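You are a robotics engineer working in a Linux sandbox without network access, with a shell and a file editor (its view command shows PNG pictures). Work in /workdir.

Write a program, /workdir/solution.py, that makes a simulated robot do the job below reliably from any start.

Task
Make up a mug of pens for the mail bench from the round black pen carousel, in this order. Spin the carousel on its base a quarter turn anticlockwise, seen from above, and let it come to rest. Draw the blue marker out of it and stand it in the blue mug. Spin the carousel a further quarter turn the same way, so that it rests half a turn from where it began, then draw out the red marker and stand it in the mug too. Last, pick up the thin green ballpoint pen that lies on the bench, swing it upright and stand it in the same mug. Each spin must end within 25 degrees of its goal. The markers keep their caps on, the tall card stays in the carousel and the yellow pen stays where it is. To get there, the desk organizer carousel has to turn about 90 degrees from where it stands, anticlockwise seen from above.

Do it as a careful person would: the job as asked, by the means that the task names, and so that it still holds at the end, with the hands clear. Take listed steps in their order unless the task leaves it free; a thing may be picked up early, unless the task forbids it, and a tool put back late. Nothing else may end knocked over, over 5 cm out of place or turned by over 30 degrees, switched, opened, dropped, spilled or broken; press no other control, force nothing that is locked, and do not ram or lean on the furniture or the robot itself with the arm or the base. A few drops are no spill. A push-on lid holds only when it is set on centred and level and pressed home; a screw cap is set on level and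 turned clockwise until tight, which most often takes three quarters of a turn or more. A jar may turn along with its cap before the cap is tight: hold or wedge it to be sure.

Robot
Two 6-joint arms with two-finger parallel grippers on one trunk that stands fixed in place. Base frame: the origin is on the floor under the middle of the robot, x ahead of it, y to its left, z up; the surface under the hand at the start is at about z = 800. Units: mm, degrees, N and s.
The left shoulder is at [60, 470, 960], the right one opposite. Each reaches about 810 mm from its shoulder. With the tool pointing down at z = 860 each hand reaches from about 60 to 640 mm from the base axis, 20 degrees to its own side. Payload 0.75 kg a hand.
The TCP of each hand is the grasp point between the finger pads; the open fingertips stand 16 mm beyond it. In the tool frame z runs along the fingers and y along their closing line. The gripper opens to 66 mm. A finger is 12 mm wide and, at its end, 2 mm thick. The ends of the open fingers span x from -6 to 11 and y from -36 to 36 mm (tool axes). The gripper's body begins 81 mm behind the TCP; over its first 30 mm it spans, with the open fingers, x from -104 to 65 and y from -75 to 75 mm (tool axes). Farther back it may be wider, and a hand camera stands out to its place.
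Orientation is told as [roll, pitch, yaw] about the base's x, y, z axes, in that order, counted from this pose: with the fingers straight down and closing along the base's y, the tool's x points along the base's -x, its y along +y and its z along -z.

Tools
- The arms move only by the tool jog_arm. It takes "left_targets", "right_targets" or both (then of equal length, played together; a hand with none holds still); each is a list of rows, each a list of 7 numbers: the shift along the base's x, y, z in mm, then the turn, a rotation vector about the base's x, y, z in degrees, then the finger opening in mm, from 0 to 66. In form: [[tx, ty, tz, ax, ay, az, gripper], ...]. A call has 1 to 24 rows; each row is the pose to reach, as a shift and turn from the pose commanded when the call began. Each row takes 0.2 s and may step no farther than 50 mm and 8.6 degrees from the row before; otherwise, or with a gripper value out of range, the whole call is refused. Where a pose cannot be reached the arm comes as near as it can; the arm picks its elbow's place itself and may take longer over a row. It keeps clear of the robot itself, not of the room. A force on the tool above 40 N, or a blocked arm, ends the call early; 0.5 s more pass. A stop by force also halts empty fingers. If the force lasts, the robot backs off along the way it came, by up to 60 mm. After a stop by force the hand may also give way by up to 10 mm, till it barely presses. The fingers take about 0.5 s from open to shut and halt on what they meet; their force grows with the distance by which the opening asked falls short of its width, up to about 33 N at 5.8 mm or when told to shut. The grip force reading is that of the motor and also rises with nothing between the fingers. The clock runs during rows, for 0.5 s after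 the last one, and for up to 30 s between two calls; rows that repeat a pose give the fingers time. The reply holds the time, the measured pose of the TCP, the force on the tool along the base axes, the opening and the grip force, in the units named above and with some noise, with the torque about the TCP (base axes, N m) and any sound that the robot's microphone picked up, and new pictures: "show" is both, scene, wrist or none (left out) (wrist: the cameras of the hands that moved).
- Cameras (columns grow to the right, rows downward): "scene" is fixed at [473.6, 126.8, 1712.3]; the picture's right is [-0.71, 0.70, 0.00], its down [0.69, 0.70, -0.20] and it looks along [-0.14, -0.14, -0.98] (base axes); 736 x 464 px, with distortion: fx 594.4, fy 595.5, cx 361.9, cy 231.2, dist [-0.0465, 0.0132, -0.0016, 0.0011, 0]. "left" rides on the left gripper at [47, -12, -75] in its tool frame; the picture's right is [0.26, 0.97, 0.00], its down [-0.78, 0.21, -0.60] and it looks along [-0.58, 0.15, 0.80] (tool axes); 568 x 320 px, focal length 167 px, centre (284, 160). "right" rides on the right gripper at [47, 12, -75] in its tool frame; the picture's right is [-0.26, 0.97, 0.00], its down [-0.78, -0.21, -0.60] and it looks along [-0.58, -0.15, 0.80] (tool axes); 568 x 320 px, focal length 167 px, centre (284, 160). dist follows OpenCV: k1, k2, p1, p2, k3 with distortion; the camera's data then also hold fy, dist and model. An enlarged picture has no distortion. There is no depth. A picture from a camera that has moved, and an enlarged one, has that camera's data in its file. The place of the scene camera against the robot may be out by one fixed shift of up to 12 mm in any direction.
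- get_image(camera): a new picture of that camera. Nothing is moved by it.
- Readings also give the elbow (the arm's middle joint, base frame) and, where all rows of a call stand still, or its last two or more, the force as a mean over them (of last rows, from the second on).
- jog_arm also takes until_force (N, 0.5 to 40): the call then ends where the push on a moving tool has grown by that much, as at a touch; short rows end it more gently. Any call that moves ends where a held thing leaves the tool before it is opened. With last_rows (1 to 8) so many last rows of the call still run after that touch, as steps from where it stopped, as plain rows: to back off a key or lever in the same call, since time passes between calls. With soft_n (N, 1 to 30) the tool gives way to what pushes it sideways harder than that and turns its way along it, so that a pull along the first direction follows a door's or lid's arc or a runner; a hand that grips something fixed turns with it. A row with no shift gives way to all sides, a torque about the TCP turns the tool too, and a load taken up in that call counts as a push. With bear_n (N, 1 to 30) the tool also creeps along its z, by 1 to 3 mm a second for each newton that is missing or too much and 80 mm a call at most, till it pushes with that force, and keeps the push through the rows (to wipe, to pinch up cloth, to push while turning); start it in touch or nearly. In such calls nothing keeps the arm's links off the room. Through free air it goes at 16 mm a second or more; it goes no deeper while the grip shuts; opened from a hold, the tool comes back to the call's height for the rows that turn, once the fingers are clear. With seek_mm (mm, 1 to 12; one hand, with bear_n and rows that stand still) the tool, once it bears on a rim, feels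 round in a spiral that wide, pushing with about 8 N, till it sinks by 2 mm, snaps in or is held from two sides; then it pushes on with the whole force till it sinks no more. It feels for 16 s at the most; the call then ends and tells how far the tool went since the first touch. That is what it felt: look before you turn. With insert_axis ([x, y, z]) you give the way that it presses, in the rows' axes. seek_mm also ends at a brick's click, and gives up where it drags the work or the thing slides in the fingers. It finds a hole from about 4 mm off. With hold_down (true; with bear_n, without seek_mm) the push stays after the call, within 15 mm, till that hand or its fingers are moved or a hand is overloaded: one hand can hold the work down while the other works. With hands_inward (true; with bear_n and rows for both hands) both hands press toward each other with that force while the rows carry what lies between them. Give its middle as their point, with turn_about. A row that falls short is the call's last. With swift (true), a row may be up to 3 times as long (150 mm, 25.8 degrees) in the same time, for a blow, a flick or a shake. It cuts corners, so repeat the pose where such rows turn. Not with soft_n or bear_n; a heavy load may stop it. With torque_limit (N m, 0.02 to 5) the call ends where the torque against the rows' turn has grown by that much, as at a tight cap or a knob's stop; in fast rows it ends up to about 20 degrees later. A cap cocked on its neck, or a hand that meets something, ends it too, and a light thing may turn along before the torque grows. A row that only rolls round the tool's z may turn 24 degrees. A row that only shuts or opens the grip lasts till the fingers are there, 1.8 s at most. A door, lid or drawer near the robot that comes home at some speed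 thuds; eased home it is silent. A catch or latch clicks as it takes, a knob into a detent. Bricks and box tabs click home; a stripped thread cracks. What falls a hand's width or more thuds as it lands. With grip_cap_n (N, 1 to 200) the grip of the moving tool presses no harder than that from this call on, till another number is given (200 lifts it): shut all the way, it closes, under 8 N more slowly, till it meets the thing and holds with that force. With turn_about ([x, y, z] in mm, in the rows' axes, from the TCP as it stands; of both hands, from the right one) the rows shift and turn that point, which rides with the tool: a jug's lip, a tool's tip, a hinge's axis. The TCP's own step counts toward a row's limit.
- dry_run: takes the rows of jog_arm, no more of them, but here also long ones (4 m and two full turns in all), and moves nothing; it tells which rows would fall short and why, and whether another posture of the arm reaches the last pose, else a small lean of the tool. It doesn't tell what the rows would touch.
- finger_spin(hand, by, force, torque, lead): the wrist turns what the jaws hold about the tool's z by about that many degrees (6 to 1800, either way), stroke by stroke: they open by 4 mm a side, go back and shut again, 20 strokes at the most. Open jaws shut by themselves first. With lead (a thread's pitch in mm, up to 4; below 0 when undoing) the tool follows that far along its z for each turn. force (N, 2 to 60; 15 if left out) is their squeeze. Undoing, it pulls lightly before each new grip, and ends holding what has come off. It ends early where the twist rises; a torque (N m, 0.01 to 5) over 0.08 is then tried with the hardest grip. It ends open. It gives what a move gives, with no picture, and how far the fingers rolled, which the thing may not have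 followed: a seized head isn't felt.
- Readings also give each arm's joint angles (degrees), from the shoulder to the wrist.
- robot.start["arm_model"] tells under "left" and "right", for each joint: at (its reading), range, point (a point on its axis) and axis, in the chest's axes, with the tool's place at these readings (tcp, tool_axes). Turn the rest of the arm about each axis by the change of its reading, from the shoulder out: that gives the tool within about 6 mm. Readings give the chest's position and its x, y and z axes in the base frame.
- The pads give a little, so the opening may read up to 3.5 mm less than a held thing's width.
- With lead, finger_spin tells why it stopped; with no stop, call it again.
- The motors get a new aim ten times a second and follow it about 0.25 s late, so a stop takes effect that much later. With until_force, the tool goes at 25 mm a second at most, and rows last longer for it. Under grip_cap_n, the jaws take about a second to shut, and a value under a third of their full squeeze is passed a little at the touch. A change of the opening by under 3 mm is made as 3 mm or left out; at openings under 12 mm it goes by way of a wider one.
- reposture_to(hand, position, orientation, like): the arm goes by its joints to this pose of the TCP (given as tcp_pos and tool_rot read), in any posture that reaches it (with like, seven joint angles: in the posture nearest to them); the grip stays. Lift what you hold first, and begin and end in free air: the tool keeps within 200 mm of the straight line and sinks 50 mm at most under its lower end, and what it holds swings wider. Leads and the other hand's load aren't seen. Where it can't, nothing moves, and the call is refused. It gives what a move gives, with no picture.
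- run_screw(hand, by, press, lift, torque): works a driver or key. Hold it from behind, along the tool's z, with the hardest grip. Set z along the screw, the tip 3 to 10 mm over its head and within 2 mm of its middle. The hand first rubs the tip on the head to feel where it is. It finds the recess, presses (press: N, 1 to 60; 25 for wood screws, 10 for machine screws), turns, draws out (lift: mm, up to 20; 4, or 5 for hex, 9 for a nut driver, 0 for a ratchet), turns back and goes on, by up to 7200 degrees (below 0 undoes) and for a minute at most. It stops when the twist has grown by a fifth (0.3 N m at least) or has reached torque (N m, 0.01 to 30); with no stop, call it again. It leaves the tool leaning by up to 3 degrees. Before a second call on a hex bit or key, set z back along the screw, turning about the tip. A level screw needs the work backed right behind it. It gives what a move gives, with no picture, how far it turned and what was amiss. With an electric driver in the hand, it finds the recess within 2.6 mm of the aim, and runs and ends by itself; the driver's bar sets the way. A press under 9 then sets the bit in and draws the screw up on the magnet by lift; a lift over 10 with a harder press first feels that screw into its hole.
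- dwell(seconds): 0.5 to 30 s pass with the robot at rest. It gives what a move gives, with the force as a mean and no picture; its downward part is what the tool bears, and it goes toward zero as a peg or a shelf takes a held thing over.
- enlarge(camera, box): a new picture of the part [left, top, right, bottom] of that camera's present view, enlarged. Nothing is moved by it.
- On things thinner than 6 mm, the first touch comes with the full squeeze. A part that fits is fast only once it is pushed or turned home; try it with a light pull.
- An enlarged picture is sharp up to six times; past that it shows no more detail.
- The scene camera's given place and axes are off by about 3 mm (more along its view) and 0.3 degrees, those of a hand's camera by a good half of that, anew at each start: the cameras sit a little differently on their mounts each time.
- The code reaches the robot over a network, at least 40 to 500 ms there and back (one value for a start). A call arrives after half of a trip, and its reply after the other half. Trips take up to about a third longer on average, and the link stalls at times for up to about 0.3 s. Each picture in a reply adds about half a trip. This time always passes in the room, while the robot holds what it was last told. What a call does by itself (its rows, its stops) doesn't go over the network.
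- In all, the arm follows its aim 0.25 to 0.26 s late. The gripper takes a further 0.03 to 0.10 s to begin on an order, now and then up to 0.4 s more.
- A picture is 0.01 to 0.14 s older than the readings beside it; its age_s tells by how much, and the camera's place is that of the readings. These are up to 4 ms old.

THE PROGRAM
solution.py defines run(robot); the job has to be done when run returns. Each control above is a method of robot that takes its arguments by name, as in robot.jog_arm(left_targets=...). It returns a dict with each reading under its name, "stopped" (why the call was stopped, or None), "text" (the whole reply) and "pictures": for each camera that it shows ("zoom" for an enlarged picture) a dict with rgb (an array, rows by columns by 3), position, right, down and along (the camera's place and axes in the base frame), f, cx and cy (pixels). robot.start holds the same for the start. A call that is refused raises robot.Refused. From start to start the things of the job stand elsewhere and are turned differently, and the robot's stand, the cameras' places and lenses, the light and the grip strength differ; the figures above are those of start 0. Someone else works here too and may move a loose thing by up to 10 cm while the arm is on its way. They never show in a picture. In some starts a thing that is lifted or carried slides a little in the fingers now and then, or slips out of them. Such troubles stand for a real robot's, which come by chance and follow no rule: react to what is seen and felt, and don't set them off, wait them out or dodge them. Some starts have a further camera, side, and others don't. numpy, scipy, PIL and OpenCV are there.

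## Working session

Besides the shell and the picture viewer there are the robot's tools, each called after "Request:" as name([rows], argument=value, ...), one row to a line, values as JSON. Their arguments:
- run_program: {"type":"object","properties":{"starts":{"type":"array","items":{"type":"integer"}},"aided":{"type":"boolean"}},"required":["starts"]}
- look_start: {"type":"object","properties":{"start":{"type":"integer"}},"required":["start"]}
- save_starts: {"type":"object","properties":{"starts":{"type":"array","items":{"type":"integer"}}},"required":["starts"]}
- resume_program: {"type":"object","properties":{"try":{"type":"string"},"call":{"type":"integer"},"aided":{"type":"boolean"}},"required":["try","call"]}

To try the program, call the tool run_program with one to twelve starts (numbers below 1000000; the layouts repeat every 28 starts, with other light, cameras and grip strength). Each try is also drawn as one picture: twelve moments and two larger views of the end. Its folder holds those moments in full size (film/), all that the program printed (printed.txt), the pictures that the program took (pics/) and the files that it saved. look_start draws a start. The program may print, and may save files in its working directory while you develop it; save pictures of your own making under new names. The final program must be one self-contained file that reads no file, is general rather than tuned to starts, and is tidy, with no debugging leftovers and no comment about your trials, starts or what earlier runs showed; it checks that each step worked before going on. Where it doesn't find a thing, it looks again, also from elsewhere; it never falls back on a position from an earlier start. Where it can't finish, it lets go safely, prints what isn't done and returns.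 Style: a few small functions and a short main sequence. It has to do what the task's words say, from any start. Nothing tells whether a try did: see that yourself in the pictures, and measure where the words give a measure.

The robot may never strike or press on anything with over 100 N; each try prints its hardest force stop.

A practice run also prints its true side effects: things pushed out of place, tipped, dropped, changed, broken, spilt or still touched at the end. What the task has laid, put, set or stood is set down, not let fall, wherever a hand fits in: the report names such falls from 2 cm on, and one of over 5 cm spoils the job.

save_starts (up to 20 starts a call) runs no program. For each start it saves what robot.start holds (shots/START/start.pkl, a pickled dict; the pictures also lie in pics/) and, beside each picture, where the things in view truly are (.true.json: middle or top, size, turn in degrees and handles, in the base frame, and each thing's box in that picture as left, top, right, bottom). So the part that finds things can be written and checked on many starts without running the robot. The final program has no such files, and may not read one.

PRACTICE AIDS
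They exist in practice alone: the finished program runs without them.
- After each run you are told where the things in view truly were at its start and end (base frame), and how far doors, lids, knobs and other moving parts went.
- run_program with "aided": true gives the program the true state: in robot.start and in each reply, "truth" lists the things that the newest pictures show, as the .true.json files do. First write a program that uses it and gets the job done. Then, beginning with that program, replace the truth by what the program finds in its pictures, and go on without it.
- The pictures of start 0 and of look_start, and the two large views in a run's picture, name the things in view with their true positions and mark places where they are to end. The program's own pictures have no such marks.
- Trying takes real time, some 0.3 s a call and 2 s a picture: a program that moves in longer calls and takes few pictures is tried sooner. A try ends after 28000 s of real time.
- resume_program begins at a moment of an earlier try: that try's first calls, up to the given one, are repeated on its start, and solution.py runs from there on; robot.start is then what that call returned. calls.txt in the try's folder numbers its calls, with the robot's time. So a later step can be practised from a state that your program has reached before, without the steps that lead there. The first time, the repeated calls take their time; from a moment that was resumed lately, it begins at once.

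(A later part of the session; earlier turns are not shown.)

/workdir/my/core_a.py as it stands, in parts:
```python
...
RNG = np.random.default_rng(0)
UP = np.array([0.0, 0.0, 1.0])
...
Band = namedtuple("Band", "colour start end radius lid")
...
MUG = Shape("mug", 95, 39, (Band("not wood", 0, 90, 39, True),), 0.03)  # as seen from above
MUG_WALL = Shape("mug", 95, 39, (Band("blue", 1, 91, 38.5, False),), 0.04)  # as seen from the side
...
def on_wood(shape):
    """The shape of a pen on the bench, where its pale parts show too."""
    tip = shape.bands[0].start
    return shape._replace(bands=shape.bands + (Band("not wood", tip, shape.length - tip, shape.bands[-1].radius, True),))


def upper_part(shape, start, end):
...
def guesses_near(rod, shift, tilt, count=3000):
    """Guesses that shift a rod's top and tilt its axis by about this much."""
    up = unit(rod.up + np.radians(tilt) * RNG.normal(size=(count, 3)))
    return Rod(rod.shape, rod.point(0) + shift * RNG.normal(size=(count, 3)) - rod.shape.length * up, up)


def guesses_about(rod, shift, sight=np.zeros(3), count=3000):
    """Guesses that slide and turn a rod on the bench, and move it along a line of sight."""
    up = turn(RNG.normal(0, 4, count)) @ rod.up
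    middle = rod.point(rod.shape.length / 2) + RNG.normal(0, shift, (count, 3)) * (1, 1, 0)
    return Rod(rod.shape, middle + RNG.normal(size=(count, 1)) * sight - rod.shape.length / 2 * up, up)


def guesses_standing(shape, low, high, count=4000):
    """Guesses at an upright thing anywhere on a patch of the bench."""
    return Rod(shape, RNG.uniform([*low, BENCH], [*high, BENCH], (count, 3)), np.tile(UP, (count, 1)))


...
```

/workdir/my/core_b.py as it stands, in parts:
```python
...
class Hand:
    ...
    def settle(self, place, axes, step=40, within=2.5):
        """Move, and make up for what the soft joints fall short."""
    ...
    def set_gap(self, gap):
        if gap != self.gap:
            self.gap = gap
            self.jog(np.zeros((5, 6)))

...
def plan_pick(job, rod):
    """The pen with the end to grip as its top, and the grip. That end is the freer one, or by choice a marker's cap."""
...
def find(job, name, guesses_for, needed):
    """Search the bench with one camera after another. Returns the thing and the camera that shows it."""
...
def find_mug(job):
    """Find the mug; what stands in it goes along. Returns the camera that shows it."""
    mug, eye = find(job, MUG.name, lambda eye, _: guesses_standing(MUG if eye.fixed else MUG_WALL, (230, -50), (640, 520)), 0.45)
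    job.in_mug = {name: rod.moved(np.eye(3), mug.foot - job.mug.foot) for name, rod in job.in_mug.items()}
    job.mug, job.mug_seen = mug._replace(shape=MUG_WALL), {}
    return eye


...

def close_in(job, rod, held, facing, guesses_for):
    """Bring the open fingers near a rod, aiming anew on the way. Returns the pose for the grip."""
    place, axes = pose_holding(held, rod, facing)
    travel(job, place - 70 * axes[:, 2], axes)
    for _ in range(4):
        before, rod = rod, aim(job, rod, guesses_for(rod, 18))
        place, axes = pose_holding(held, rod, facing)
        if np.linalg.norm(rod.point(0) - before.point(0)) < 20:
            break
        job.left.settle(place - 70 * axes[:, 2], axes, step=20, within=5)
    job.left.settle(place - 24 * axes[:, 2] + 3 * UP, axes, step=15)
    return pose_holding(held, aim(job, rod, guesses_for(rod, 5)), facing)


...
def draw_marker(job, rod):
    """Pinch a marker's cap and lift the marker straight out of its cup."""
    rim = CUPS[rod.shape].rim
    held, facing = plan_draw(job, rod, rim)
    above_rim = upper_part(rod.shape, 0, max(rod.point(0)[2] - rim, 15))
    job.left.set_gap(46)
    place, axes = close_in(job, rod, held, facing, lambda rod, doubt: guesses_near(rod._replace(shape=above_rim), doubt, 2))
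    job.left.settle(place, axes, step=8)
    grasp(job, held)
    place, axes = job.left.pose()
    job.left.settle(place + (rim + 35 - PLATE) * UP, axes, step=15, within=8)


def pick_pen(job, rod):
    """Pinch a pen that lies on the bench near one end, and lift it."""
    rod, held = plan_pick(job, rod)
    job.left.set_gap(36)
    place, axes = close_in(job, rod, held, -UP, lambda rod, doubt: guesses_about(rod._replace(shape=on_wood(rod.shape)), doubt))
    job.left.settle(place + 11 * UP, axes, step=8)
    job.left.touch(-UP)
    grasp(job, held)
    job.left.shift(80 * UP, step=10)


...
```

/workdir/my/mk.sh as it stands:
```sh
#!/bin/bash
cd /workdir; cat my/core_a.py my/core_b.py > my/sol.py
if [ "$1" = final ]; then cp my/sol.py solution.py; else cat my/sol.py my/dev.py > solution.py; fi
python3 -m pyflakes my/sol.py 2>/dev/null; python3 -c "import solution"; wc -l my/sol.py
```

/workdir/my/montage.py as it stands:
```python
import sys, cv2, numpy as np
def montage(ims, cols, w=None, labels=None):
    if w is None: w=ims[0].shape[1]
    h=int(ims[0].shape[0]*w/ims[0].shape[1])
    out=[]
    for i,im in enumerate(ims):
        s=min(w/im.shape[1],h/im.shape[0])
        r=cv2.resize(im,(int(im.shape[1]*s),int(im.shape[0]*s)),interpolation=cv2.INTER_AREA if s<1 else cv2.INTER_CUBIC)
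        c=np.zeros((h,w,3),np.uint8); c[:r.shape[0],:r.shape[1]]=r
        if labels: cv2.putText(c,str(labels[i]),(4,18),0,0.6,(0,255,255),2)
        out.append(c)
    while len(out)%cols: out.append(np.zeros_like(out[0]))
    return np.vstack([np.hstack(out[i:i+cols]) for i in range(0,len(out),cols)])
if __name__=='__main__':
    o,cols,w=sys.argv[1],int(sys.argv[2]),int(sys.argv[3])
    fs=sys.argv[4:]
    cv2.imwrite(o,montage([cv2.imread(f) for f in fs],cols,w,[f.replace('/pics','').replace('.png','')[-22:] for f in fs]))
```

```bash
cd /workdir && cat my/dev.py; cat my/pr.sh; cat my/ov.py; ls; ls my
```

```text
# ================= development wrapper =================
import pickle as _pickle, traceback as _tb, sys as _sys
np.set_printoptions(precision=1, suppress=True, linewidth=200)
_SUM = []; _LOG = []; _S = {'truth': {}, 'n': 0, 'calls': 0}
def _true_rods(truth):
    out = []
    pens = [t for t in truth if t['name'] == 'marker pen']; caps = [t for t in truth if t['name'] == 'marker cap']
    for c in caps:
        for p in pens:
            v = np.array(c['centre']) - p['centre']
            if abs(np.linalg.norm(v) - 87) < 2 and abs(wrap(c['yaw'] - p['yaw'])) < 6:
                u = unit(v); out.append(('marker', np.array(p['centre']) - 88 * u, u))
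    for t in truth:
        if t['name'] == 'mug' and 'top' in t: out.append(('mug', np.array(t['top']) - 7 * UP, UP))
        if t['name'] == 'desk organizer': out.append(('carousel', np.array(t['centre']) - 10 * UP, UP))
        if t['name'] == 'ballpoint pen': out.append(('pen', np.array(t['centre']), np.array([t['yaw'], t['tilt'], t['foot_top_z'][0]])))
    return out
class _Robot:
    def __init__(s, r): s._r = r; s.start = r.start; s.Refused = r.Refused; _S['truth'] = r.start.get('truth', [])
    def __getattr__(s, name):
        def call(**kw):
            rep = getattr(s._r, name)(**kw); _S['calls'] += 1
            if 'truth' in rep: _S['truth'] = rep['truth']
            if 'time_s' in rep: _S['state'] = {k: v for k, v in rep.items() if k not in ('pictures', 'truth')}
            if name == 'enlarge':
                p = dict(rep['pictures']['zoom']); p['rgb'] = cv2.imencode('.png', p['rgb'])[1]
                _LOG.append(dict(kind='pic', call=_S['calls'], cam=kw['camera'], pic=p, truth=_S['truth'], state=_S.get('state'))); _S['cam'] = kw['camera']
            if name == 'jog_arm':
                side = 'left' if 'left_targets' in kw else 'right'
                _LOG.append(dict(kind='jog', call=_S['calls'], side=side, state=_S['state'], truth=_S['truth']))
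                f = np.linalg.norm(rep[side + '_force'])
                notes = [l for l in rep['text'].split('\n') if not l.startswith(('left_', 'right_', 'chest', 'time_s', 'left joints allow', 'right joints allow', 'head pan', 'stops so far'))]
                if rep['stopped'] or f > 33 or notes or 'bear_n' in kw: print(f"  [{_S['calls']}] jog {side} f={f:.0f}", notes, np.array(rep[side + '_tcp_pos']) - _S.get('last' + side, 0) if 'bear_n' in kw else '')
                _S['last' + side] = np.array(rep[side + '_tcp_pos'])
            return rep
        return call
_fit = fit
_vi = View.__init__
def _vinit(s, p): _vi(s, p); s.call = _S['calls']
View.__init__ = _vinit
def fit(views, guesses, *a, **k):
    rod, score = _fit(views, guesses, *a, **k)
    kind = rod.shape.name.split()[-1]; mid = rod.point(rod.shape.length / 2)
    c = [t for t in _true_rods(_S['truth']) if t[0] == kind]; msg = ''
    if c and kind == 'pen':
        t = min(c, key=lambda t: np.linalg.norm(t[1] - mid)); d = level(t[2][0]) * np.cos(np.radians(t[2][1])); zz = np.sin(np.radians(t[2][1])) * UP
        u = max([d + zz, d - zz, -d + zz, -d - zz], key=lambda u: u @ rod.up)
        msg = f"| mid err {mid - t[1]} foot err {rod.foot - t[1] + 70 * u} true yaw,tilt,z {t[2]} az {azimuth_of(rod.up):.0f}"
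    elif c:
        t = min(c, key=lambda t: np.linalg.norm(t[1] + t[2] * rod.shape.length / 2 - mid))
        msg = f"| foot err {rod.foot - t[1]} top err {rod.point(0) - t[1] - rod.shape.length * t[2]}"
    who = _sys._getframe(1).f_code.co_name
    print(f"  [{_S['calls']}] {who:13s} {_S.get('cam'):5s} {rod.shape.name:11s} s={score:.2f} foot {rod.foot} up% {100 * rod.up} {msg}")
    _LOG.append(dict(kind='fit', call=_S['calls'], who=who, shape=(rod.shape.name, rod.shape.length, rod.shape.radius, [tuple(b) for b in rod.shape.bands], rod.shape.taper), foot=rod.foot, up=rod.up, score=score,
                     cams=[(v.eye, v.axes) for v in views], pics=[v.call for v in views], mean=(guesses.foot.mean(0), unit(guesses.up.mean(0)))))
    return rod, score
def _show(tag):
    print(f"  [{_S['calls']}] t={_S.get('state', {}).get('time_s')} {tag}", *[f"\n        {t[0]} {t[1]} {100 * t[2] if t[0] != 'pen' else t[2]}" for t in _true_rods(_S['truth']) if t[0] != 'carousel' and t[1][1] > -60 and tag.startswith(('>let_go', '<let_go', '<grasp', '<transfer'))])
def _wrap(name):
    f = globals()[name]
    def g(*a, **k):
        if not name.startswith('plan'): _show('>' + name)
        r = f(*a, **k)
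        if name == 'plan_route': print('       route', a[0].left.pose()[0], '->', r[0], r[1][:, 2] * 100, '->', a[1])
        elif name.startswith('plan'): print('      ', [(x.foot, 100 * x.up) if isinstance(x, Rod) else round(float(azimuth_of(x))) for x in r])
        if name == 'grasp': print('       gap', _S['state']['left_finger_gap'], 'tcp', _S['state']['left_tcp_pos'], 'J', _S['state']['left_joint angles'])
        if name in ('let_go', 'grasp'): _show('<' + name)
        return r
    globals()[name] = g
for _n in ('push_round', 'draw_marker', 'pick_pen', 'grasp', 'stand_in_mug', 'let_go', 'plan_draw', 'plan_pick', 'plan_stand', 'survey_mug', 'plan_route'): _wrap(_n)
_ca = carousel_angle
def carousel_angle(*a):
    r = _ca(*a); print(f"  [{_S['calls']}] angle {r:.0f} true", [t['now'] for t in _S['truth'] if 'now' in t and 'carousel' in t['name']]); return r
_run = run
def run(robot):
    try: _run(_Robot(robot))
    except Exception: print(_tb.format_exc())
    print('\n'.join(_SUM + [' ' * 200] * 8))
    _pickle.dump(_LOG, open('log.pkl', 'wb'))
#!/bin/bash
grep -v "genexpr\|^ *$\|scene carousel" /workdir/runs/$1/printed.txt | cut -c1-${2:-200}
import sys,pickle; sys.path.insert(0,'/workdir/my')
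from sol import *
from montage import montage
def load(run):
    import glob
    L=pickle.load(open(glob.glob(f'/workdir/runs/{run}/log.pkl')[0],'rb'))
    for e in L:
        if e['kind']=='pic': e['pic']['rgb']=cv2.imdecode(e['pic']['rgb'],1)
    return L
def shape_of(e): n,l,r,b,*t=e['shape']; return Shape(n,l,r,tuple(Band(*x) for x in b),*t)
def draw(im,view,rod,col):
    r=Rod(rod.shape,rod.foot[None],rod.up[None])
    for b in rod.shape.bands:
        px=view.pixels(outline(r,b,view.eye))[0]-0.5
        cv2.polylines(im,[np.round(np.clip(px,-3000,3000)*16).astype(np.int32)],True,col,1,cv2.LINE_AA,4)
if __name__=='__main__':
    L=load(sys.argv[1]); calls=[int(a) for a in sys.argv[3:]]; ims=[];labels=[]
    for e in L:
        if e['kind']=='pic' and (e['call'] in calls or not calls):
            im=e['pic']['rgb'][...,::-1].copy(); v=View(e['pic']); lab=f"{e['call']} {e['cam']}"
            for f in L:
                if f['kind']=='fit' and e['call'] in f.get('pics',[f['call']]):
                    v.eye,v.axes=f['cams'][f.get('pics',[f['call']]).index(e['call'])]; draw(im,v,Rod(shape_of(f),f['foot'],f['up']),(0,255,255)); lab+=f" {f['score']:.2f}"
            ims.append(im); labels.append(lab)
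    cols=int(sys.argv[2]); ims[0]=cv2.copyMakeBorder(ims[0],0,max(0,int(ims[0].shape[1]*0.62)-ims[0].shape[0]),0,0,0)
    cv2.imwrite('/tmp/ov.png',montage(ims,cols,1800//cols,labels))
my
pics
runs
shots
solution.py
start0
a.png
b.png
base.py
c.png
core_a.py
core_a_v1.py
core_b.py
core_b_v1.py
d.png
dev.py
kin.py
lib.py
mk.sh
montage.py
mugset.pkl
mugset.py
o1.txt
o2.txt
ov.py
p1.py
p2.py
p3.py
pr.sh
replay.py
sol.py
stats.py
t_aim.py
t_base.py
t_mug.py
t_reg.py
t_sight.py
tab.py
test_a.py
test_b.py
test_plan.py
tri.py
```

```bash
cd /workdir && python3 - <<'EOF'
import re
a=open('my/core_a.py').read(); b=open('my/core_b.py').read()
a=a.replace('''    tip = shape.bands[0].start
    return shape._replace(bands=shape.bands + (Band("not wood", tip, shape.length - tip, shape.bands[-1].radius, True),))
''','''    tip = shape.bands[0].start
    whole = Band("not wood", tip, shape.length - tip, shape.bands[-1].radius, True)
    return shape._replace(bands=(*shape.bands, whole))
''')
b=b.replace('''    mug, eye = find(job, MUG.name, lambda eye, _: guesses_standing(MUG if eye.fixed else MUG_WALL, (230, -50), (640, 520)), 0.45)
''','''    def guesses(eye, _):
        return guesses_standing(MUG if eye.fixed else MUG_WALL, (230, -50), (640, 520))

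    mug, eye = find(job, MUG.name, guesses, 0.45)
''')
b=b.replace('''def close_in(job, rod, held, facing, guesses_for):
    """Bring the open fingers near a rod, aiming anew on the way. Returns the pose for the grip."""
''','''def close_in(job, rod, held, facing, guesses_for):
    """Bring the open fingers near a rod, aiming anew on the way. Returns the pose for the grip."""
''')
b=b.replace('''    place, axes = close_in(job, rod, held, facing, lambda rod, doubt: guesses_near(rod._replace(shape=above_rim), doubt, 2))
    job.left.settle(place, axes, step=8)
''','''    grip = close_in(job, rod, held, facing, lambda rod, doubt: guesses_near(rod._replace(shape=above_rim), doubt, 2))
    job.left.settle(*grip, step=8)
''')
b=b.replace('''    rod, held = plan_pick(job, rod)
    job.left.set_gap(36)
    place, axes = close_in(job, rod, held, -UP, lambda rod, doubt: guesses_about(rod._replace(shape=on_wood(rod.shape)), doubt))
''','''    rod, held = plan_pick(job, rod)
    shape = on_wood(rod.shape)
    job.left.set_gap(36)
    place, axes = close_in(job, rod, held, -UP, lambda rod, doubt: guesses_about(rod._replace(shape=shape), doubt))
''')
open('my/core_a.py','w').write(a); open('my/core_b.py','w').write(b)
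EOF
my/mk.sh; awk 'length>120{print FILENAME": "FNR}' my/sol.py
```

```text
878 my/sol.py
```

Request:
run_program(starts=[3,8,9], aided=true)

```text
start 3: the program ran to its end; ended at 85 s after 47 calls; force stops 0; side effects: marker pen/cap is still touched; marker pen was dragged, not carried; picture: runs/011_start3/film.png
truly, at the start (base frame, mm): desk organizer carousel middle [558.0, -31.0, 900.0], turned to 0.0 degrees (shut 0.0, open 360.0); marker pen middle [590.0, 60.0, 914.0], turned 180.0 degrees; mug top [402.0, 252.0, 807.0], turned -55.0 degrees; marker pen middle [560.0, -120.0, 914.0], turned 180.0 degrees; ballpoint pen middle [315.0, 90.0, 805.0], turned 78.0 degrees; rate chart middle [499.0, -30.0, 999.0], turned 90.0 degrees; ballpoint pen middle [297.0, -105.0, 805.0], turned -180.0 degrees; marker cap middle [560.0, -120.0, 1001.0], turned 180.0 degrees; mug middle [412.0, 237.0, 847.0], turned -55.0 degrees; desk organizer middle [530.0, -30.0, 810.0], turned 90.0 degrees; marker cap middle [590.0, 60.0, 1001.0], turned 180.0 degrees; parcel middle [600.0, -290.0, 830.0], turned -94.0 degrees; mail bench middle drawer middle [441.0, 0.0, 675.0], slid to 0.0 (shut 0.0, open 357.0); clipped report middle [590.0, 310.0, 801.0], turned -180.0 degrees; envelope middle [370.0, -500.0, 801.0], turned 90.0 degrees
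truly, at the end (base frame, mm): desk organizer carousel middle [532.0, -2.0, 900.0], turned to 87.9 degrees (shut 0.0, open 360.0); marker pen middle [447.0, 35.0, 1092.0], turned -91.0 degrees; mug top [402.0, 252.0, 807.0], turned -55.0 degrees; marker pen middle [621.0, -3.0, 914.0], turned -92.0 degrees; ballpoint pen middle [315.0, 90.0, 805.0], turned 78.0 degrees; marker cap middle [447.0, 32.0, 1179.0], turned -91.0 degrees; rate chart middle [529.0, -61.0, 999.0], turned 178.0 degrees; marker cap middle [621.0, -3.0, 1001.0], turned -92.0 degrees; envelope middle [370.0, -500.0, 801.0], turned 90.0 degrees; desk organizer middle [530.0, -30.0, 810.0], turned 90.0 degrees; mug middle [412.0, 237.0, 847.0], turned -55.0 degrees; ballpoint pen middle [297.0, -105.0, 805.0], turned -180.0 degrees; weighing dish middle [390.0, -700.0, 821.0], turned 90.0 degrees
truly, parts that move: desk organizer carousel turns from 0 (shut) to 360 (open) degrees: 0 at the start, 0 to 87.9 on the way, 87.9 at the end; mail bench middle drawer slides from 0 (shut) to 357 (open) mm: 0 at the start, 0 to 0 on the way, 0 at the end
 "solution.py", line 807, in stand_in_mug
    travel(job, *pose_for(over + 90 * UP))
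    ~~~~~~^^^^^^^^^^^^^^^^^^^^^^^^^^^^^^^^
  File "solution.py", line 725, in travel
    job.left.move(*plan_route(job, place, axes), step=30 if job.held else 40)
                   ~~~~~~~~~~^^^^^^^^^^^^^^^^^^
  File "solution.py", line 943, in g
    r = f(*a, **k)
  File "solution.py", line 452, in plan_route
    vias = RNG.uniform((200, 0, min(start[2], place[2]), 0), (480, 480, 1180, 1), (150, 4))  # place, share of the turn
  File "numpy/random/_generator.pyx", line 1112, in numpy.random._generator.Generator.uniform
  File "numpy/random/_common.pyx", line 619, in numpy.random._common.cont
  File "numpy/random/_common.pyx", line 524, in numpy.random._common.cont_broadcast_2
  File "numpy/random/_common.pyx", line 387, in numpy.random._common.check_array_constraint
ValueError: high - low < 0

start 8: the program ran to its end; ended at 70 s after 49 calls; force stops 0; side effects: marker pen/cap is still touched; marker pen was dragged, not carried; picture: runs/011_start8/film.png
truly, at the start (base frame, mm): desk organizer carousel middle [558.0, -31.0, 900.0], turned to 0.0 degrees (shut 0.0, open 360.0); marker pen middle [590.0, 60.0, 914.0], turned 180.0 degrees; mug top [423.0, 259.0, 807.0], turned -73.0 degrees; marker pen middle [560.0, -120.0, 914.0], turned 180.0 degrees; ballpoint pen middle [296.0, 22.0, 805.0], turned -92.0 degrees; rate chart middle [499.0, -30.0, 999.0], turned 90.0 degrees; mug middle [428.0, 242.0, 847.0], turned -73.0 degrees; ballpoint pen middle [297.0, -105.0, 805.0], turned -180.0 degrees; marker cap middle [590.0, 60.0, 1001.0], turned 180.0 degrees; marker cap middle [560.0, -120.0, 1001.0], turned 180.0 degrees; desk organizer middle [530.0, -30.0, 810.0], turned 90.0 degrees; clipped report middle [590.0, 310.0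, 801.0], turned -180.0 degrees; mail bench middle drawer middle [441.0, 0.0, 675.0], slid to 0.0 (shut 0.0, open 357.0); parcel middle [600.0, -290.0, 830.0], turned -94.0 degrees
truly, at the end (base frame, mm): desk organizer carousel middle [532.0, -2.0, 900.0], turned to 87.5 degrees (shut 0.0, open 360.0); marker pen middle [450.0, 33.0, 1098.0], turned -90.0 degrees; mug top [423.0, 259.0, 807.0], turned -73.0 degrees; marker pen middle [621.0, -4.0, 914.0], turned -93.0 degrees; ballpoint pen middle [296.0, 22.0, 805.0], turned -92.0 degrees; marker cap middle [450.0, 33.0, 1185.0], turned -90.0 degrees; rate chart middle [529.0, -61.0, 999.0], turned 177.0 degrees; marker cap middle [621.0, -4.0, 1001.0], turned -93.0 degrees; envelope middle [370.0, -500.0, 801.0], turned 90.0 degrees; desk organizer middle [530.0, -30.0, 810.0], turned 90.0 degrees; mug middle [428.0, 242.0, 847.0], turned -73.0 degrees; ballpoint pen middle [297.0, -105.0, 805.0], turned -180.0 degrees; weighing dish middle [390.0, -700.0, 821.0], turned 90.0 degrees; parcel middle [610.0, -470.0, 835.0], turned -84.0 degrees
truly, parts that move: desk organizer carousel turns from 0 (shut) to 360 (open) degrees: 0 at the start, 0 to 87.5 on the way, 87.5 at the end; mail bench middle drawer slides from 0 (shut) to 357 (open) mm: 0 at the start, 0 to 0 on the way, 0 at the end
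 "solution.py", line 807, in stand_in_mug
    travel(job, *pose_for(over + 90 * UP))
    ~~~~~~^^^^^^^^^^^^^^^^^^^^^^^^^^^^^^^^
  File "solution.py", line 725, in travel
    job.left.move(*plan_route(job, place, axes), step=30 if job.held else 40)
                   ~~~~~~~~~~^^^^^^^^^^^^^^^^^^
  File "solution.py", line 943, in g
    r = f(*a, **k)
  File "solution.py", line 452, in plan_route
    vias = RNG.uniform((200, 0, min(start[2], place[2]), 0), (480, 480, 1180, 1), (150, 4))  # place, share of the turn
  File "numpy/random/_generator.pyx", line 1112, in numpy.random._generator.Generator.uniform
  File "numpy/random/_common.pyx", line 619, in numpy.random._common.cont
  File "numpy/random/_common.pyx", line 524, in numpy.random._common.cont_broadcast_2
  File "numpy/random/_common.pyx", line 387, in numpy.random._common.check_array_constraint
ValueError: high - low < 0

start 9: the program ran to its end; ended at 77 s after 53 calls; force stops 0; side effects: marker pen/cap is still touched; marker pen was dragged, not carried; picture: runs/011_start9/film.png
truly, at the start (base frame, mm): desk organizer carousel middle [558.0, -31.0, 900.0], turned to 0.0 degrees (shut 0.0, open 360.0); marker pen middle [590.0, 60.0, 914.0], turned -180.0 degrees; mug top [363.0, 228.0, 807.0], turned -160.0 degrees; marker pen middle [560.0, -120.0, 914.0], turned -180.0 degrees; ballpoint pen middle [272.0, 83.0, 805.0], turned 68.0 degrees; ballpoint pen middle [297.0, -105.0, 805.0], turned -180.0 degrees; rate chart middle [499.0, -30.0, 999.0], turned 90.0 degrees; mug middle [346.0, 222.0, 847.0], turned -160.0 degrees; marker cap middle [560.0, -120.0, 1001.0], turned -180.0 degrees; marker cap middle [590.0, 60.0, 1001.0], turned -180.0 degrees; desk organizer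 middle [530.0, -30.0, 810.0], turned 90.0 degrees; parcel middle [600.0, -290.0, 830.0], turned -94.0 degrees; mail bench middle drawer middle [441.0, 0.0, 675.0], slid to 0.0 (shut 0.0, open 357.0); clipped report middle [590.0, 310.0, 801.0], turned -180.0 degrees; envelope middle [370.0, -500.0, 801.0], turned 90.0 degrees
truly, at the end (base frame, mm): desk organizer carousel middle [532.0, -2.0, 900.0], turned to 87.2 degrees (shut 0.0, open 360.0); marker pen middle [447.0, 39.0, 1094.0], turned -90.0 degrees; mug top [363.0, 228.0, 807.0], turned -160.0 degrees; marker pen middle [622.0, -4.0, 914.0], turned -93.0 degrees; ballpoint pen middle [272.0, 83.0, 805.0], turned 68.0 degrees; marker cap middle [448.0, 37.0, 1181.0], turned -90.0 degrees; rate chart middle [529.0, -62.0, 999.0], turned 177.0 degrees; marker cap middle [622.0, -4.0, 1001.0], turned -93.0 degrees; envelope middle [370.0, -500.0, 801.0], turned 90.0 degrees; desk organizer middle [530.0, -30.0, 810.0], turned 90.0 degrees; mug middle [346.0, 222.0, 847.0], turned -160.0 degrees; ballpoint pen middle [297.0, -105.0, 805.0], turned -180.0 degrees; weighing dish middle [390.0, -700.0, 821.0], turned 90.0 degrees; parcel middle [610.0, -470.0, 835.0], turned -84.0 degrees
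truly, parts that move: desk organizer carousel turns from 0 (shut) to 360 (open) degrees: 0 at the start, 0 to 87.2 on the way, 87.2 at the end; mail bench middle drawer slides from 0 (shut) to 357 (open) mm: 0 at the start, 0 to 0 on the way, 0 at the end
 "solution.py", line 807, in stand_in_mug
    travel(job, *pose_for(over + 90 * UP))
    ~~~~~~^^^^^^^^^^^^^^^^^^^^^^^^^^^^^^^^
  File "solution.py", line 725, in travel
    job.left.move(*plan_route(job, place, axes), step=30 if job.held else 40)
                   ~~~~~~~~~~^^^^^^^^^^^^^^^^^^
  File "solution.py", line 943, in g
    r = f(*a, **k)
  File "solution.py", line 452, in plan_route
    vias = RNG.uniform((200, 0, min(start[2], place[2]), 0), (480, 480, 1180, 1), (150, 4))  # place, share of the turn
  File "numpy/random/_generator.pyx", line 1112, in numpy.random._generator.Generator.uniform
  File "numpy/random/_common.pyx", line 619, in numpy.random._common.cont
  File "numpy/random/_common.pyx", line 524, in numpy.random._common.cont_broadcast_2
  File "numpy/random/_common.pyx", line 387, in numpy.random._common.check_array_constraint
ValueError: high - low < 0
```

```bash
cd /workdir && grep -n "vias = " my/core_b.py && python3 - <<'EOF'
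b=open('my/core_b.py').read()
b=b.replace('''    vias = RNG.uniform((200, 0, min(start[2], place[2]), 0), (480, 480, 1180, 1), (150, 4))  # place, share of the turn
''','''    low, high = sorted((start[2], place[2]))
    vias = RNG.uniform((200, 0, low, 0), (480, 480, max(high, 1180), 1), (150, 4))  # place, share of the turn
''')
open('my/core_b.py','w').write(b)
EOF
my/mk.sh; my/pr.sh 011_start3 | head -50
```

```text
194:    vias = RNG.uniform((200, 0, min(start[2], place[2]), 0), (480, 480, 1180, 1), (150, 4))  # place, share of the turn
879 my/sol.py
  [6] angle 0 true [0.0]
  [6] t=6.8 >push_round
  [9] angle 0 true [0.0]
  [17] angle 64 true [64.2]
  [25] angle 88 true [87.9]
  [25] t=44.9 >survey_mug
  [26] find          scene mug         s=0.81 foot [394.2 249.1 800. ] up% [  0.   0. 100.] | foot err [-7.8 -2.9  0. ] top err [-7.8 -2.9  0. ]
  [27] find          scene mug         s=0.67 foot [393.8 249.9 800. ] up% [  0.   0. 100.] | foot err [-8.2 -2.1  0. ] top err [-8.2 -2.1  0. ]
  [30] view_of_mug   right mug         s=0.86 foot [405.  232.6 793.1] up% [ 8.9 -6.1 99.4] | foot err [  3.  -19.4  -6.9] top err [ 11.5 -25.3  -7.4]
  [32] view_of_mug   right mug         s=0.82 foot [404.2 240.4 783.7] up% [13.3  3.8 99. ] | foot err [  2.2 -11.6 -16.3] top err [ 14.8  -8.  -17.2]
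  [36] angle 88 true [87.9]
  [37] find_in_cup   scene blue marker s=0.76 foot [432.3  27.5 826. ] up% [  1.3   1.9 100. ] 
  [37] t=60.7 >draw_marker
       [(array([163.1,   0. ,  76.1]), array([-90.6,  -0. , -42.3])), -70]
       route [ 261.   481.1 1133.5] -> [ 397.5  192.9 1054. ] [ 37.  -80.  -47.2] -> [ 416.    90.3 1035.6]
  [41] aim           left  blue marker s=0.89 foot [443.5  44.2 826.3] up% [ 1.1 -3.4 99.9] | foot err [ 1.5 11.2  0.3] top err [3.7 4.4 0.2]
  [43] aim           left  blue marker s=0.88 foot [440.3  46.2 826.8] up% [ 2.5 -5.5 99.8] | foot err [-1.7 13.2  0.8] top err [3.3 2.2 0.4]
  [44] t=77.4 >grasp
       gap 16.4 tcp [445.1, 35.4, 1006.8] J [39.8, 18.0, 0.0, 96.3, 73.8, 27.2, -87.1]
  [45] t=79.6 <grasp 
        marker [442.  33. 826.] [  0.   0. 100.] 
        marker [621.  -3. 826.] [  0.   0. 100.] 
        mug [402. 252. 800.] [  0.   0. 100.] 
        pen [315.  90. 805.] [ 78.   0. 800.]
  [47] t=84.7 >stand_in_mug
       [(array([382.8, 249. , 812. ]), array([29.5,  0.4, 95.6])), 0]
Traceback (most recent call last):
  File "solution.py", line 956, in run
    try: _run(_Robot(robot))
         ~~~~^^^^^^^^^^^^^^^
  File "solution.py", line 874, in run
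    if not insist(job, *step):
           ~~~~~~^^^^^^^^^^^^
  File "solution.py", line 864, in insist
    if step(job, goal):
       ~~~~^^^^^^^^^^^
  File "solution.py", line 833, in transfer
    stand_in_mug(job)
    ~~~~~~~~~~~~^^^^^
  File "solution.py", line 943, in g
    r = f(*a, **k)
  File "solution.py", line 807, in stand_in_mug
    travel(job, *pose_for(over + 90 * UP))
    ~~~~~~^^^^^^^^^^^^^^^^^^^^^^^^^^^^^^^^
  File "solution.py", line 725, in travel
    job.left.move(*plan_route(job, place, axes), step=30 if job.held else 40)
                   ~~~~~~~~~~^^^^^^^^^^^^^^^^^^
  File "solution.py", line 943, in g
    r = f(*a, **k)
  File "solution.py", line 452, in plan_route
```

Request:
run_program(starts=[3,8], aided=true)

```text
start 3: the program ran to its end; ended at 482 s after 252 calls; force stops 0; side effects: none; picture: runs/012_start3/film.png
truly, at the start (base frame, mm): desk organizer carousel middle [558.0, -31.0, 900.0], turned to 0.0 degrees (shut 0.0, open 360.0); marker pen middle [590.0, 60.0, 914.0], turned 180.0 degrees; mug top [402.0, 252.0, 807.0], turned -55.0 degrees; marker pen middle [560.0, -120.0, 914.0], turned 180.0 degrees; ballpoint pen middle [315.0, 90.0, 805.0], turned 78.0 degrees; rate chart middle [499.0, -30.0, 999.0], turned 90.0 degrees; ballpoint pen middle [297.0, -105.0, 805.0], turned -180.0 degrees; marker cap middle [560.0, -120.0, 1001.0], turned 180.0 degrees; mug middle [412.0, 237.0, 847.0], turned -55.0 degrees; desk organizer middle [530.0, -30.0, 810.0], turned 90.0 degrees; marker cap middle [590.0, 60.0, 1001.0], turned 180.0 degrees; parcel middle [600.0, -290.0, 830.0], turned -94.0 degrees; mail bench middle drawer middle [441.0, 0.0, 675.0], slid to 0.0 (shut 0.0, open 357.0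); clipped report middle [590.0, 310.0, 801.0], turned -180.0 degrees; envelope middle [370.0, -500.0, 801.0], turned 90.0 degrees
truly, at the end (base frame, mm): desk organizer carousel middle [502.0, -29.0, 900.0], turned to 179.0 degrees (shut 0.0, open 360.0); marker pen middle [425.0, 261.0, 891.0], turned -76.0 degrees; mug top [402.0, 252.0, 807.0], turned -55.0 degrees; marker pen middle [423.0, 240.0, 889.0], turned 67.0 degrees; ballpoint pen middle [380.0, 248.0, 877.0], turned 71.0 degrees; marker cap middle [459.0, 264.0, 971.0], turned -76.0 degrees; envelope middle [370.0, -500.0, 801.0], turned 90.0 degrees; marker cap middle [462.0, 245.0, 967.0], turned 67.0 degrees; envelope middle [370.0, 600.0, 801.0], turned 90.0 degrees; mug middle [412.0, 237.0, 847.0], turned -55.0 degrees; ballpoint pen middle [297.0, -105.0, 805.0], turned -180.0 degrees; weighing dish middle [390.0, -700.0, 821.0], turned 90.0 degrees
truly, parts that move: desk organizer carousel turns from 0 (shut) to 360 (open) degrees: 0 at the start, 0 to 179 on the way, 179 at the end; mail bench middle drawer slides from 0 (shut) to 357 (open) mm: 0 at the start, 0 to 0 on the way, 0 at the end; postage meter ink cover turns from 0 (shut) to 100 (open) degrees: -0 at the start, -0 to -0 on the way, -0 at the end; postage meter start key slides from 0 (shut) to 3 (open) mm: -0 at the start, -0 to -0 on the way, -0 at the end; postage meter zero key slides from 0 (shut) to 3 (open) mm: -0 at the start, -0 to -0 on the way, -0 at the end; postage meter clear key slides from 0 (shut) to 3 (open) mm: -0 at the start, -0 to -0 on the way, -0 at the end; mail bench left drawer slides from 0 (shut) to 357 (open) mm: 0 at the start, 0 to 0 on the way, 0 at the end
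04.6 238.5 785.8] up% [12.2  2.2 99.2] | foot err [  2.6 -13.5 -14.2] top err [ 14.1 -11.4 -15. ]
  [248] survey_mug    right blue marker s=0.37 foot [391.3 259.3 807. ] up% [35.5  1.9 93.5] | foot err [ 0.7  1.4 -3.1] top err [-6.4 -1.8 -0.1]
  [248] survey_mug    right red marker  s=0.62 foot [376.3 230.8 807. ] up% [43.8  6.8 89.6] | foot err [-7.4 -4.1 -3.4] top err [-9.1 -1.9 -2.7]
  [248] survey_mug    right green pen   s=0.60 foot [372.5 245.  807. ] up% [  0.9  -0.5 100. ] | mid err [-6.9 -3.4 -0. ] foot err [-7.5 -3.   0. ] true yaw,tilt,z [ 71.  90. 807.] az -30
  [250] find          scene carousel    s=0.25 foot [524.1 -33.5 800. ] up% [  0.   0. 100.] 
  [251] find          scene carousel    s=0.22 foot [523.5 -33.5 800. ] up% [  0.   0. 100.] 
  [252] angle 175 true [179.0]
Done: the carousel is half a turn round, and both markers and the green pen stand in the mug.

start 8: the program ran to its end; ended at 375 s after 240 calls; force stops 0; side effects: none; picture: runs/012_start8/film.png
truly, at the start (base frame, mm): desk organizer carousel middle [558.0, -31.0, 900.0], turned to 0.0 degrees (shut 0.0, open 360.0); marker pen middle [590.0, 60.0, 914.0], turned 180.0 degrees; mug top [423.0, 259.0, 807.0], turned -73.0 degrees; marker pen middle [560.0, -120.0, 914.0], turned 180.0 degrees; ballpoint pen middle [296.0, 22.0, 805.0], turned -92.0 degrees; rate chart middle [499.0, -30.0, 999.0], turned 90.0 degrees; mug middle [428.0, 242.0, 847.0], turned -73.0 degrees; ballpoint pen middle [297.0, -105.0, 805.0], turned -180.0 degrees; marker cap middle [590.0, 60.0, 1001.0], turned 180.0 degrees; marker cap middle [560.0, -120.0, 1001.0], turned 180.0 degrees; desk organizer middle [530.0, -30.0, 810.0], turned 90.0 degrees; clipped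 report middle [590.0, 310.0, 801.0], turned -180.0 degrees; mail bench middle drawer middle [441.0, 0.0, 675.0], slid to 0.0 (shut 0.0, open 357.0); parcel middle [600.0, -290.0, 830.0], turned -94.0 degrees
truly, at the end (base frame, mm): desk organizer carousel middle [502.0, -28.0, 900.0], turned to 177.3 degrees (shut 0.0, open 360.0); marker pen middle [439.0, 266.0, 887.0], turned -52.0 degrees; mug top [420.0, 258.0, 807.0], turned -73.0 degrees; marker pen middle [443.0, 248.0, 891.0], turned 28.0 degrees; ballpoint pen middle [421.0, 245.0, 874.0], turned 172.0 degrees; envelope middle [370.0, -500.0, 801.0], turned 90.0 degrees; marker cap middle [484.0, 270.0, 962.0], turned -52.0 degrees; marker cap middle [477.0, 254.0, 971.0], turned 28.0 degrees; envelope middle [370.0, 600.0, 801.0], turned 90.0 degrees; mug middle [425.0, 241.0, 847.0], turned -73.0 degrees; ballpoint pen middle [297.0, -105.0, 805.0], turned -180.0 degrees; weighing dish middle [390.0, -700.0, 821.0], turned 90.0 degrees; parcel middle [610.0, -470.0, 835.0], turned -84.0 degrees
truly, parts that move: desk organizer carousel turns from 0 (shut) to 360 (open) degrees: 0 at the start, 0 to 177.3 on the way, 177.3 at the end; mail bench middle drawer slides from 0 (shut) to 357 (open) mm: 0 at the start, 0 to 0 on the way, 0 at the end; postage meter clear key slides from 0 (shut) to 3 (open) mm: -0 at the start, -0 to -0 on the way, -0 at the end; postage meter ink cover turns from 0 (shut) to 100 (open) degrees: -0 at the start, -0 to -0 on the way, -0 at the end; postage meter start key slides from 0 (shut) to 3 (open) mm: -0 at the start, -0 to -0 on the way, -0 at the end; postage meter zero key slides from 0 (shut) to 3 (open) mm: -0 at the start, -0 to -0 on the way, -0 at the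 end; mail bench left drawer slides from 0 (shut) to 357 (open) mm: 0 at the start, 0 to 0 on the way, 0 at the end
79 foot [416.2 259.4 797.4] up% [ 8.3  2.4 99.6] | foot err [-3.8  1.4 -2.6] top err [ 4.   3.6 -3. ]
  [236] survey_mug    right blue marker s=0.24 foot [393.4 273.4 807. ] up% [49.6  1.  86.8] | foot err [-0.3 11.4 -4.6] top err [-3.9  4.3 -2.3]
  [236] survey_mug    right red marker  s=0.48 foot [408.6 246.9 807. ] up% [37.2  7.6 92.5] | foot err [-0.1  5.  -3.2] top err [-3.6  6.4 -1.8]
  [236] survey_mug    right green pen   s=0.50 foot [391.  248.1 807. ] up% [37.6 -1.  92.7] | mid err [-3.7  2.4 -2.1] foot err [-2.9 -0.7 -2.6] true yaw,tilt,z [172.  67. 807.] az -2
  [238] find          scene carousel    s=0.35 foot [529.9 -29.9 800. ] up% [  0.   0. 100.] 
  [239] find          scene carousel    s=0.28 foot [529.6 -28.9 800. ] up% [  0.   0. 100.] 
  [240] angle 178 true [177.3]
Done: the carousel is half a turn round, and both markers and the green pen stand in the mug.
```

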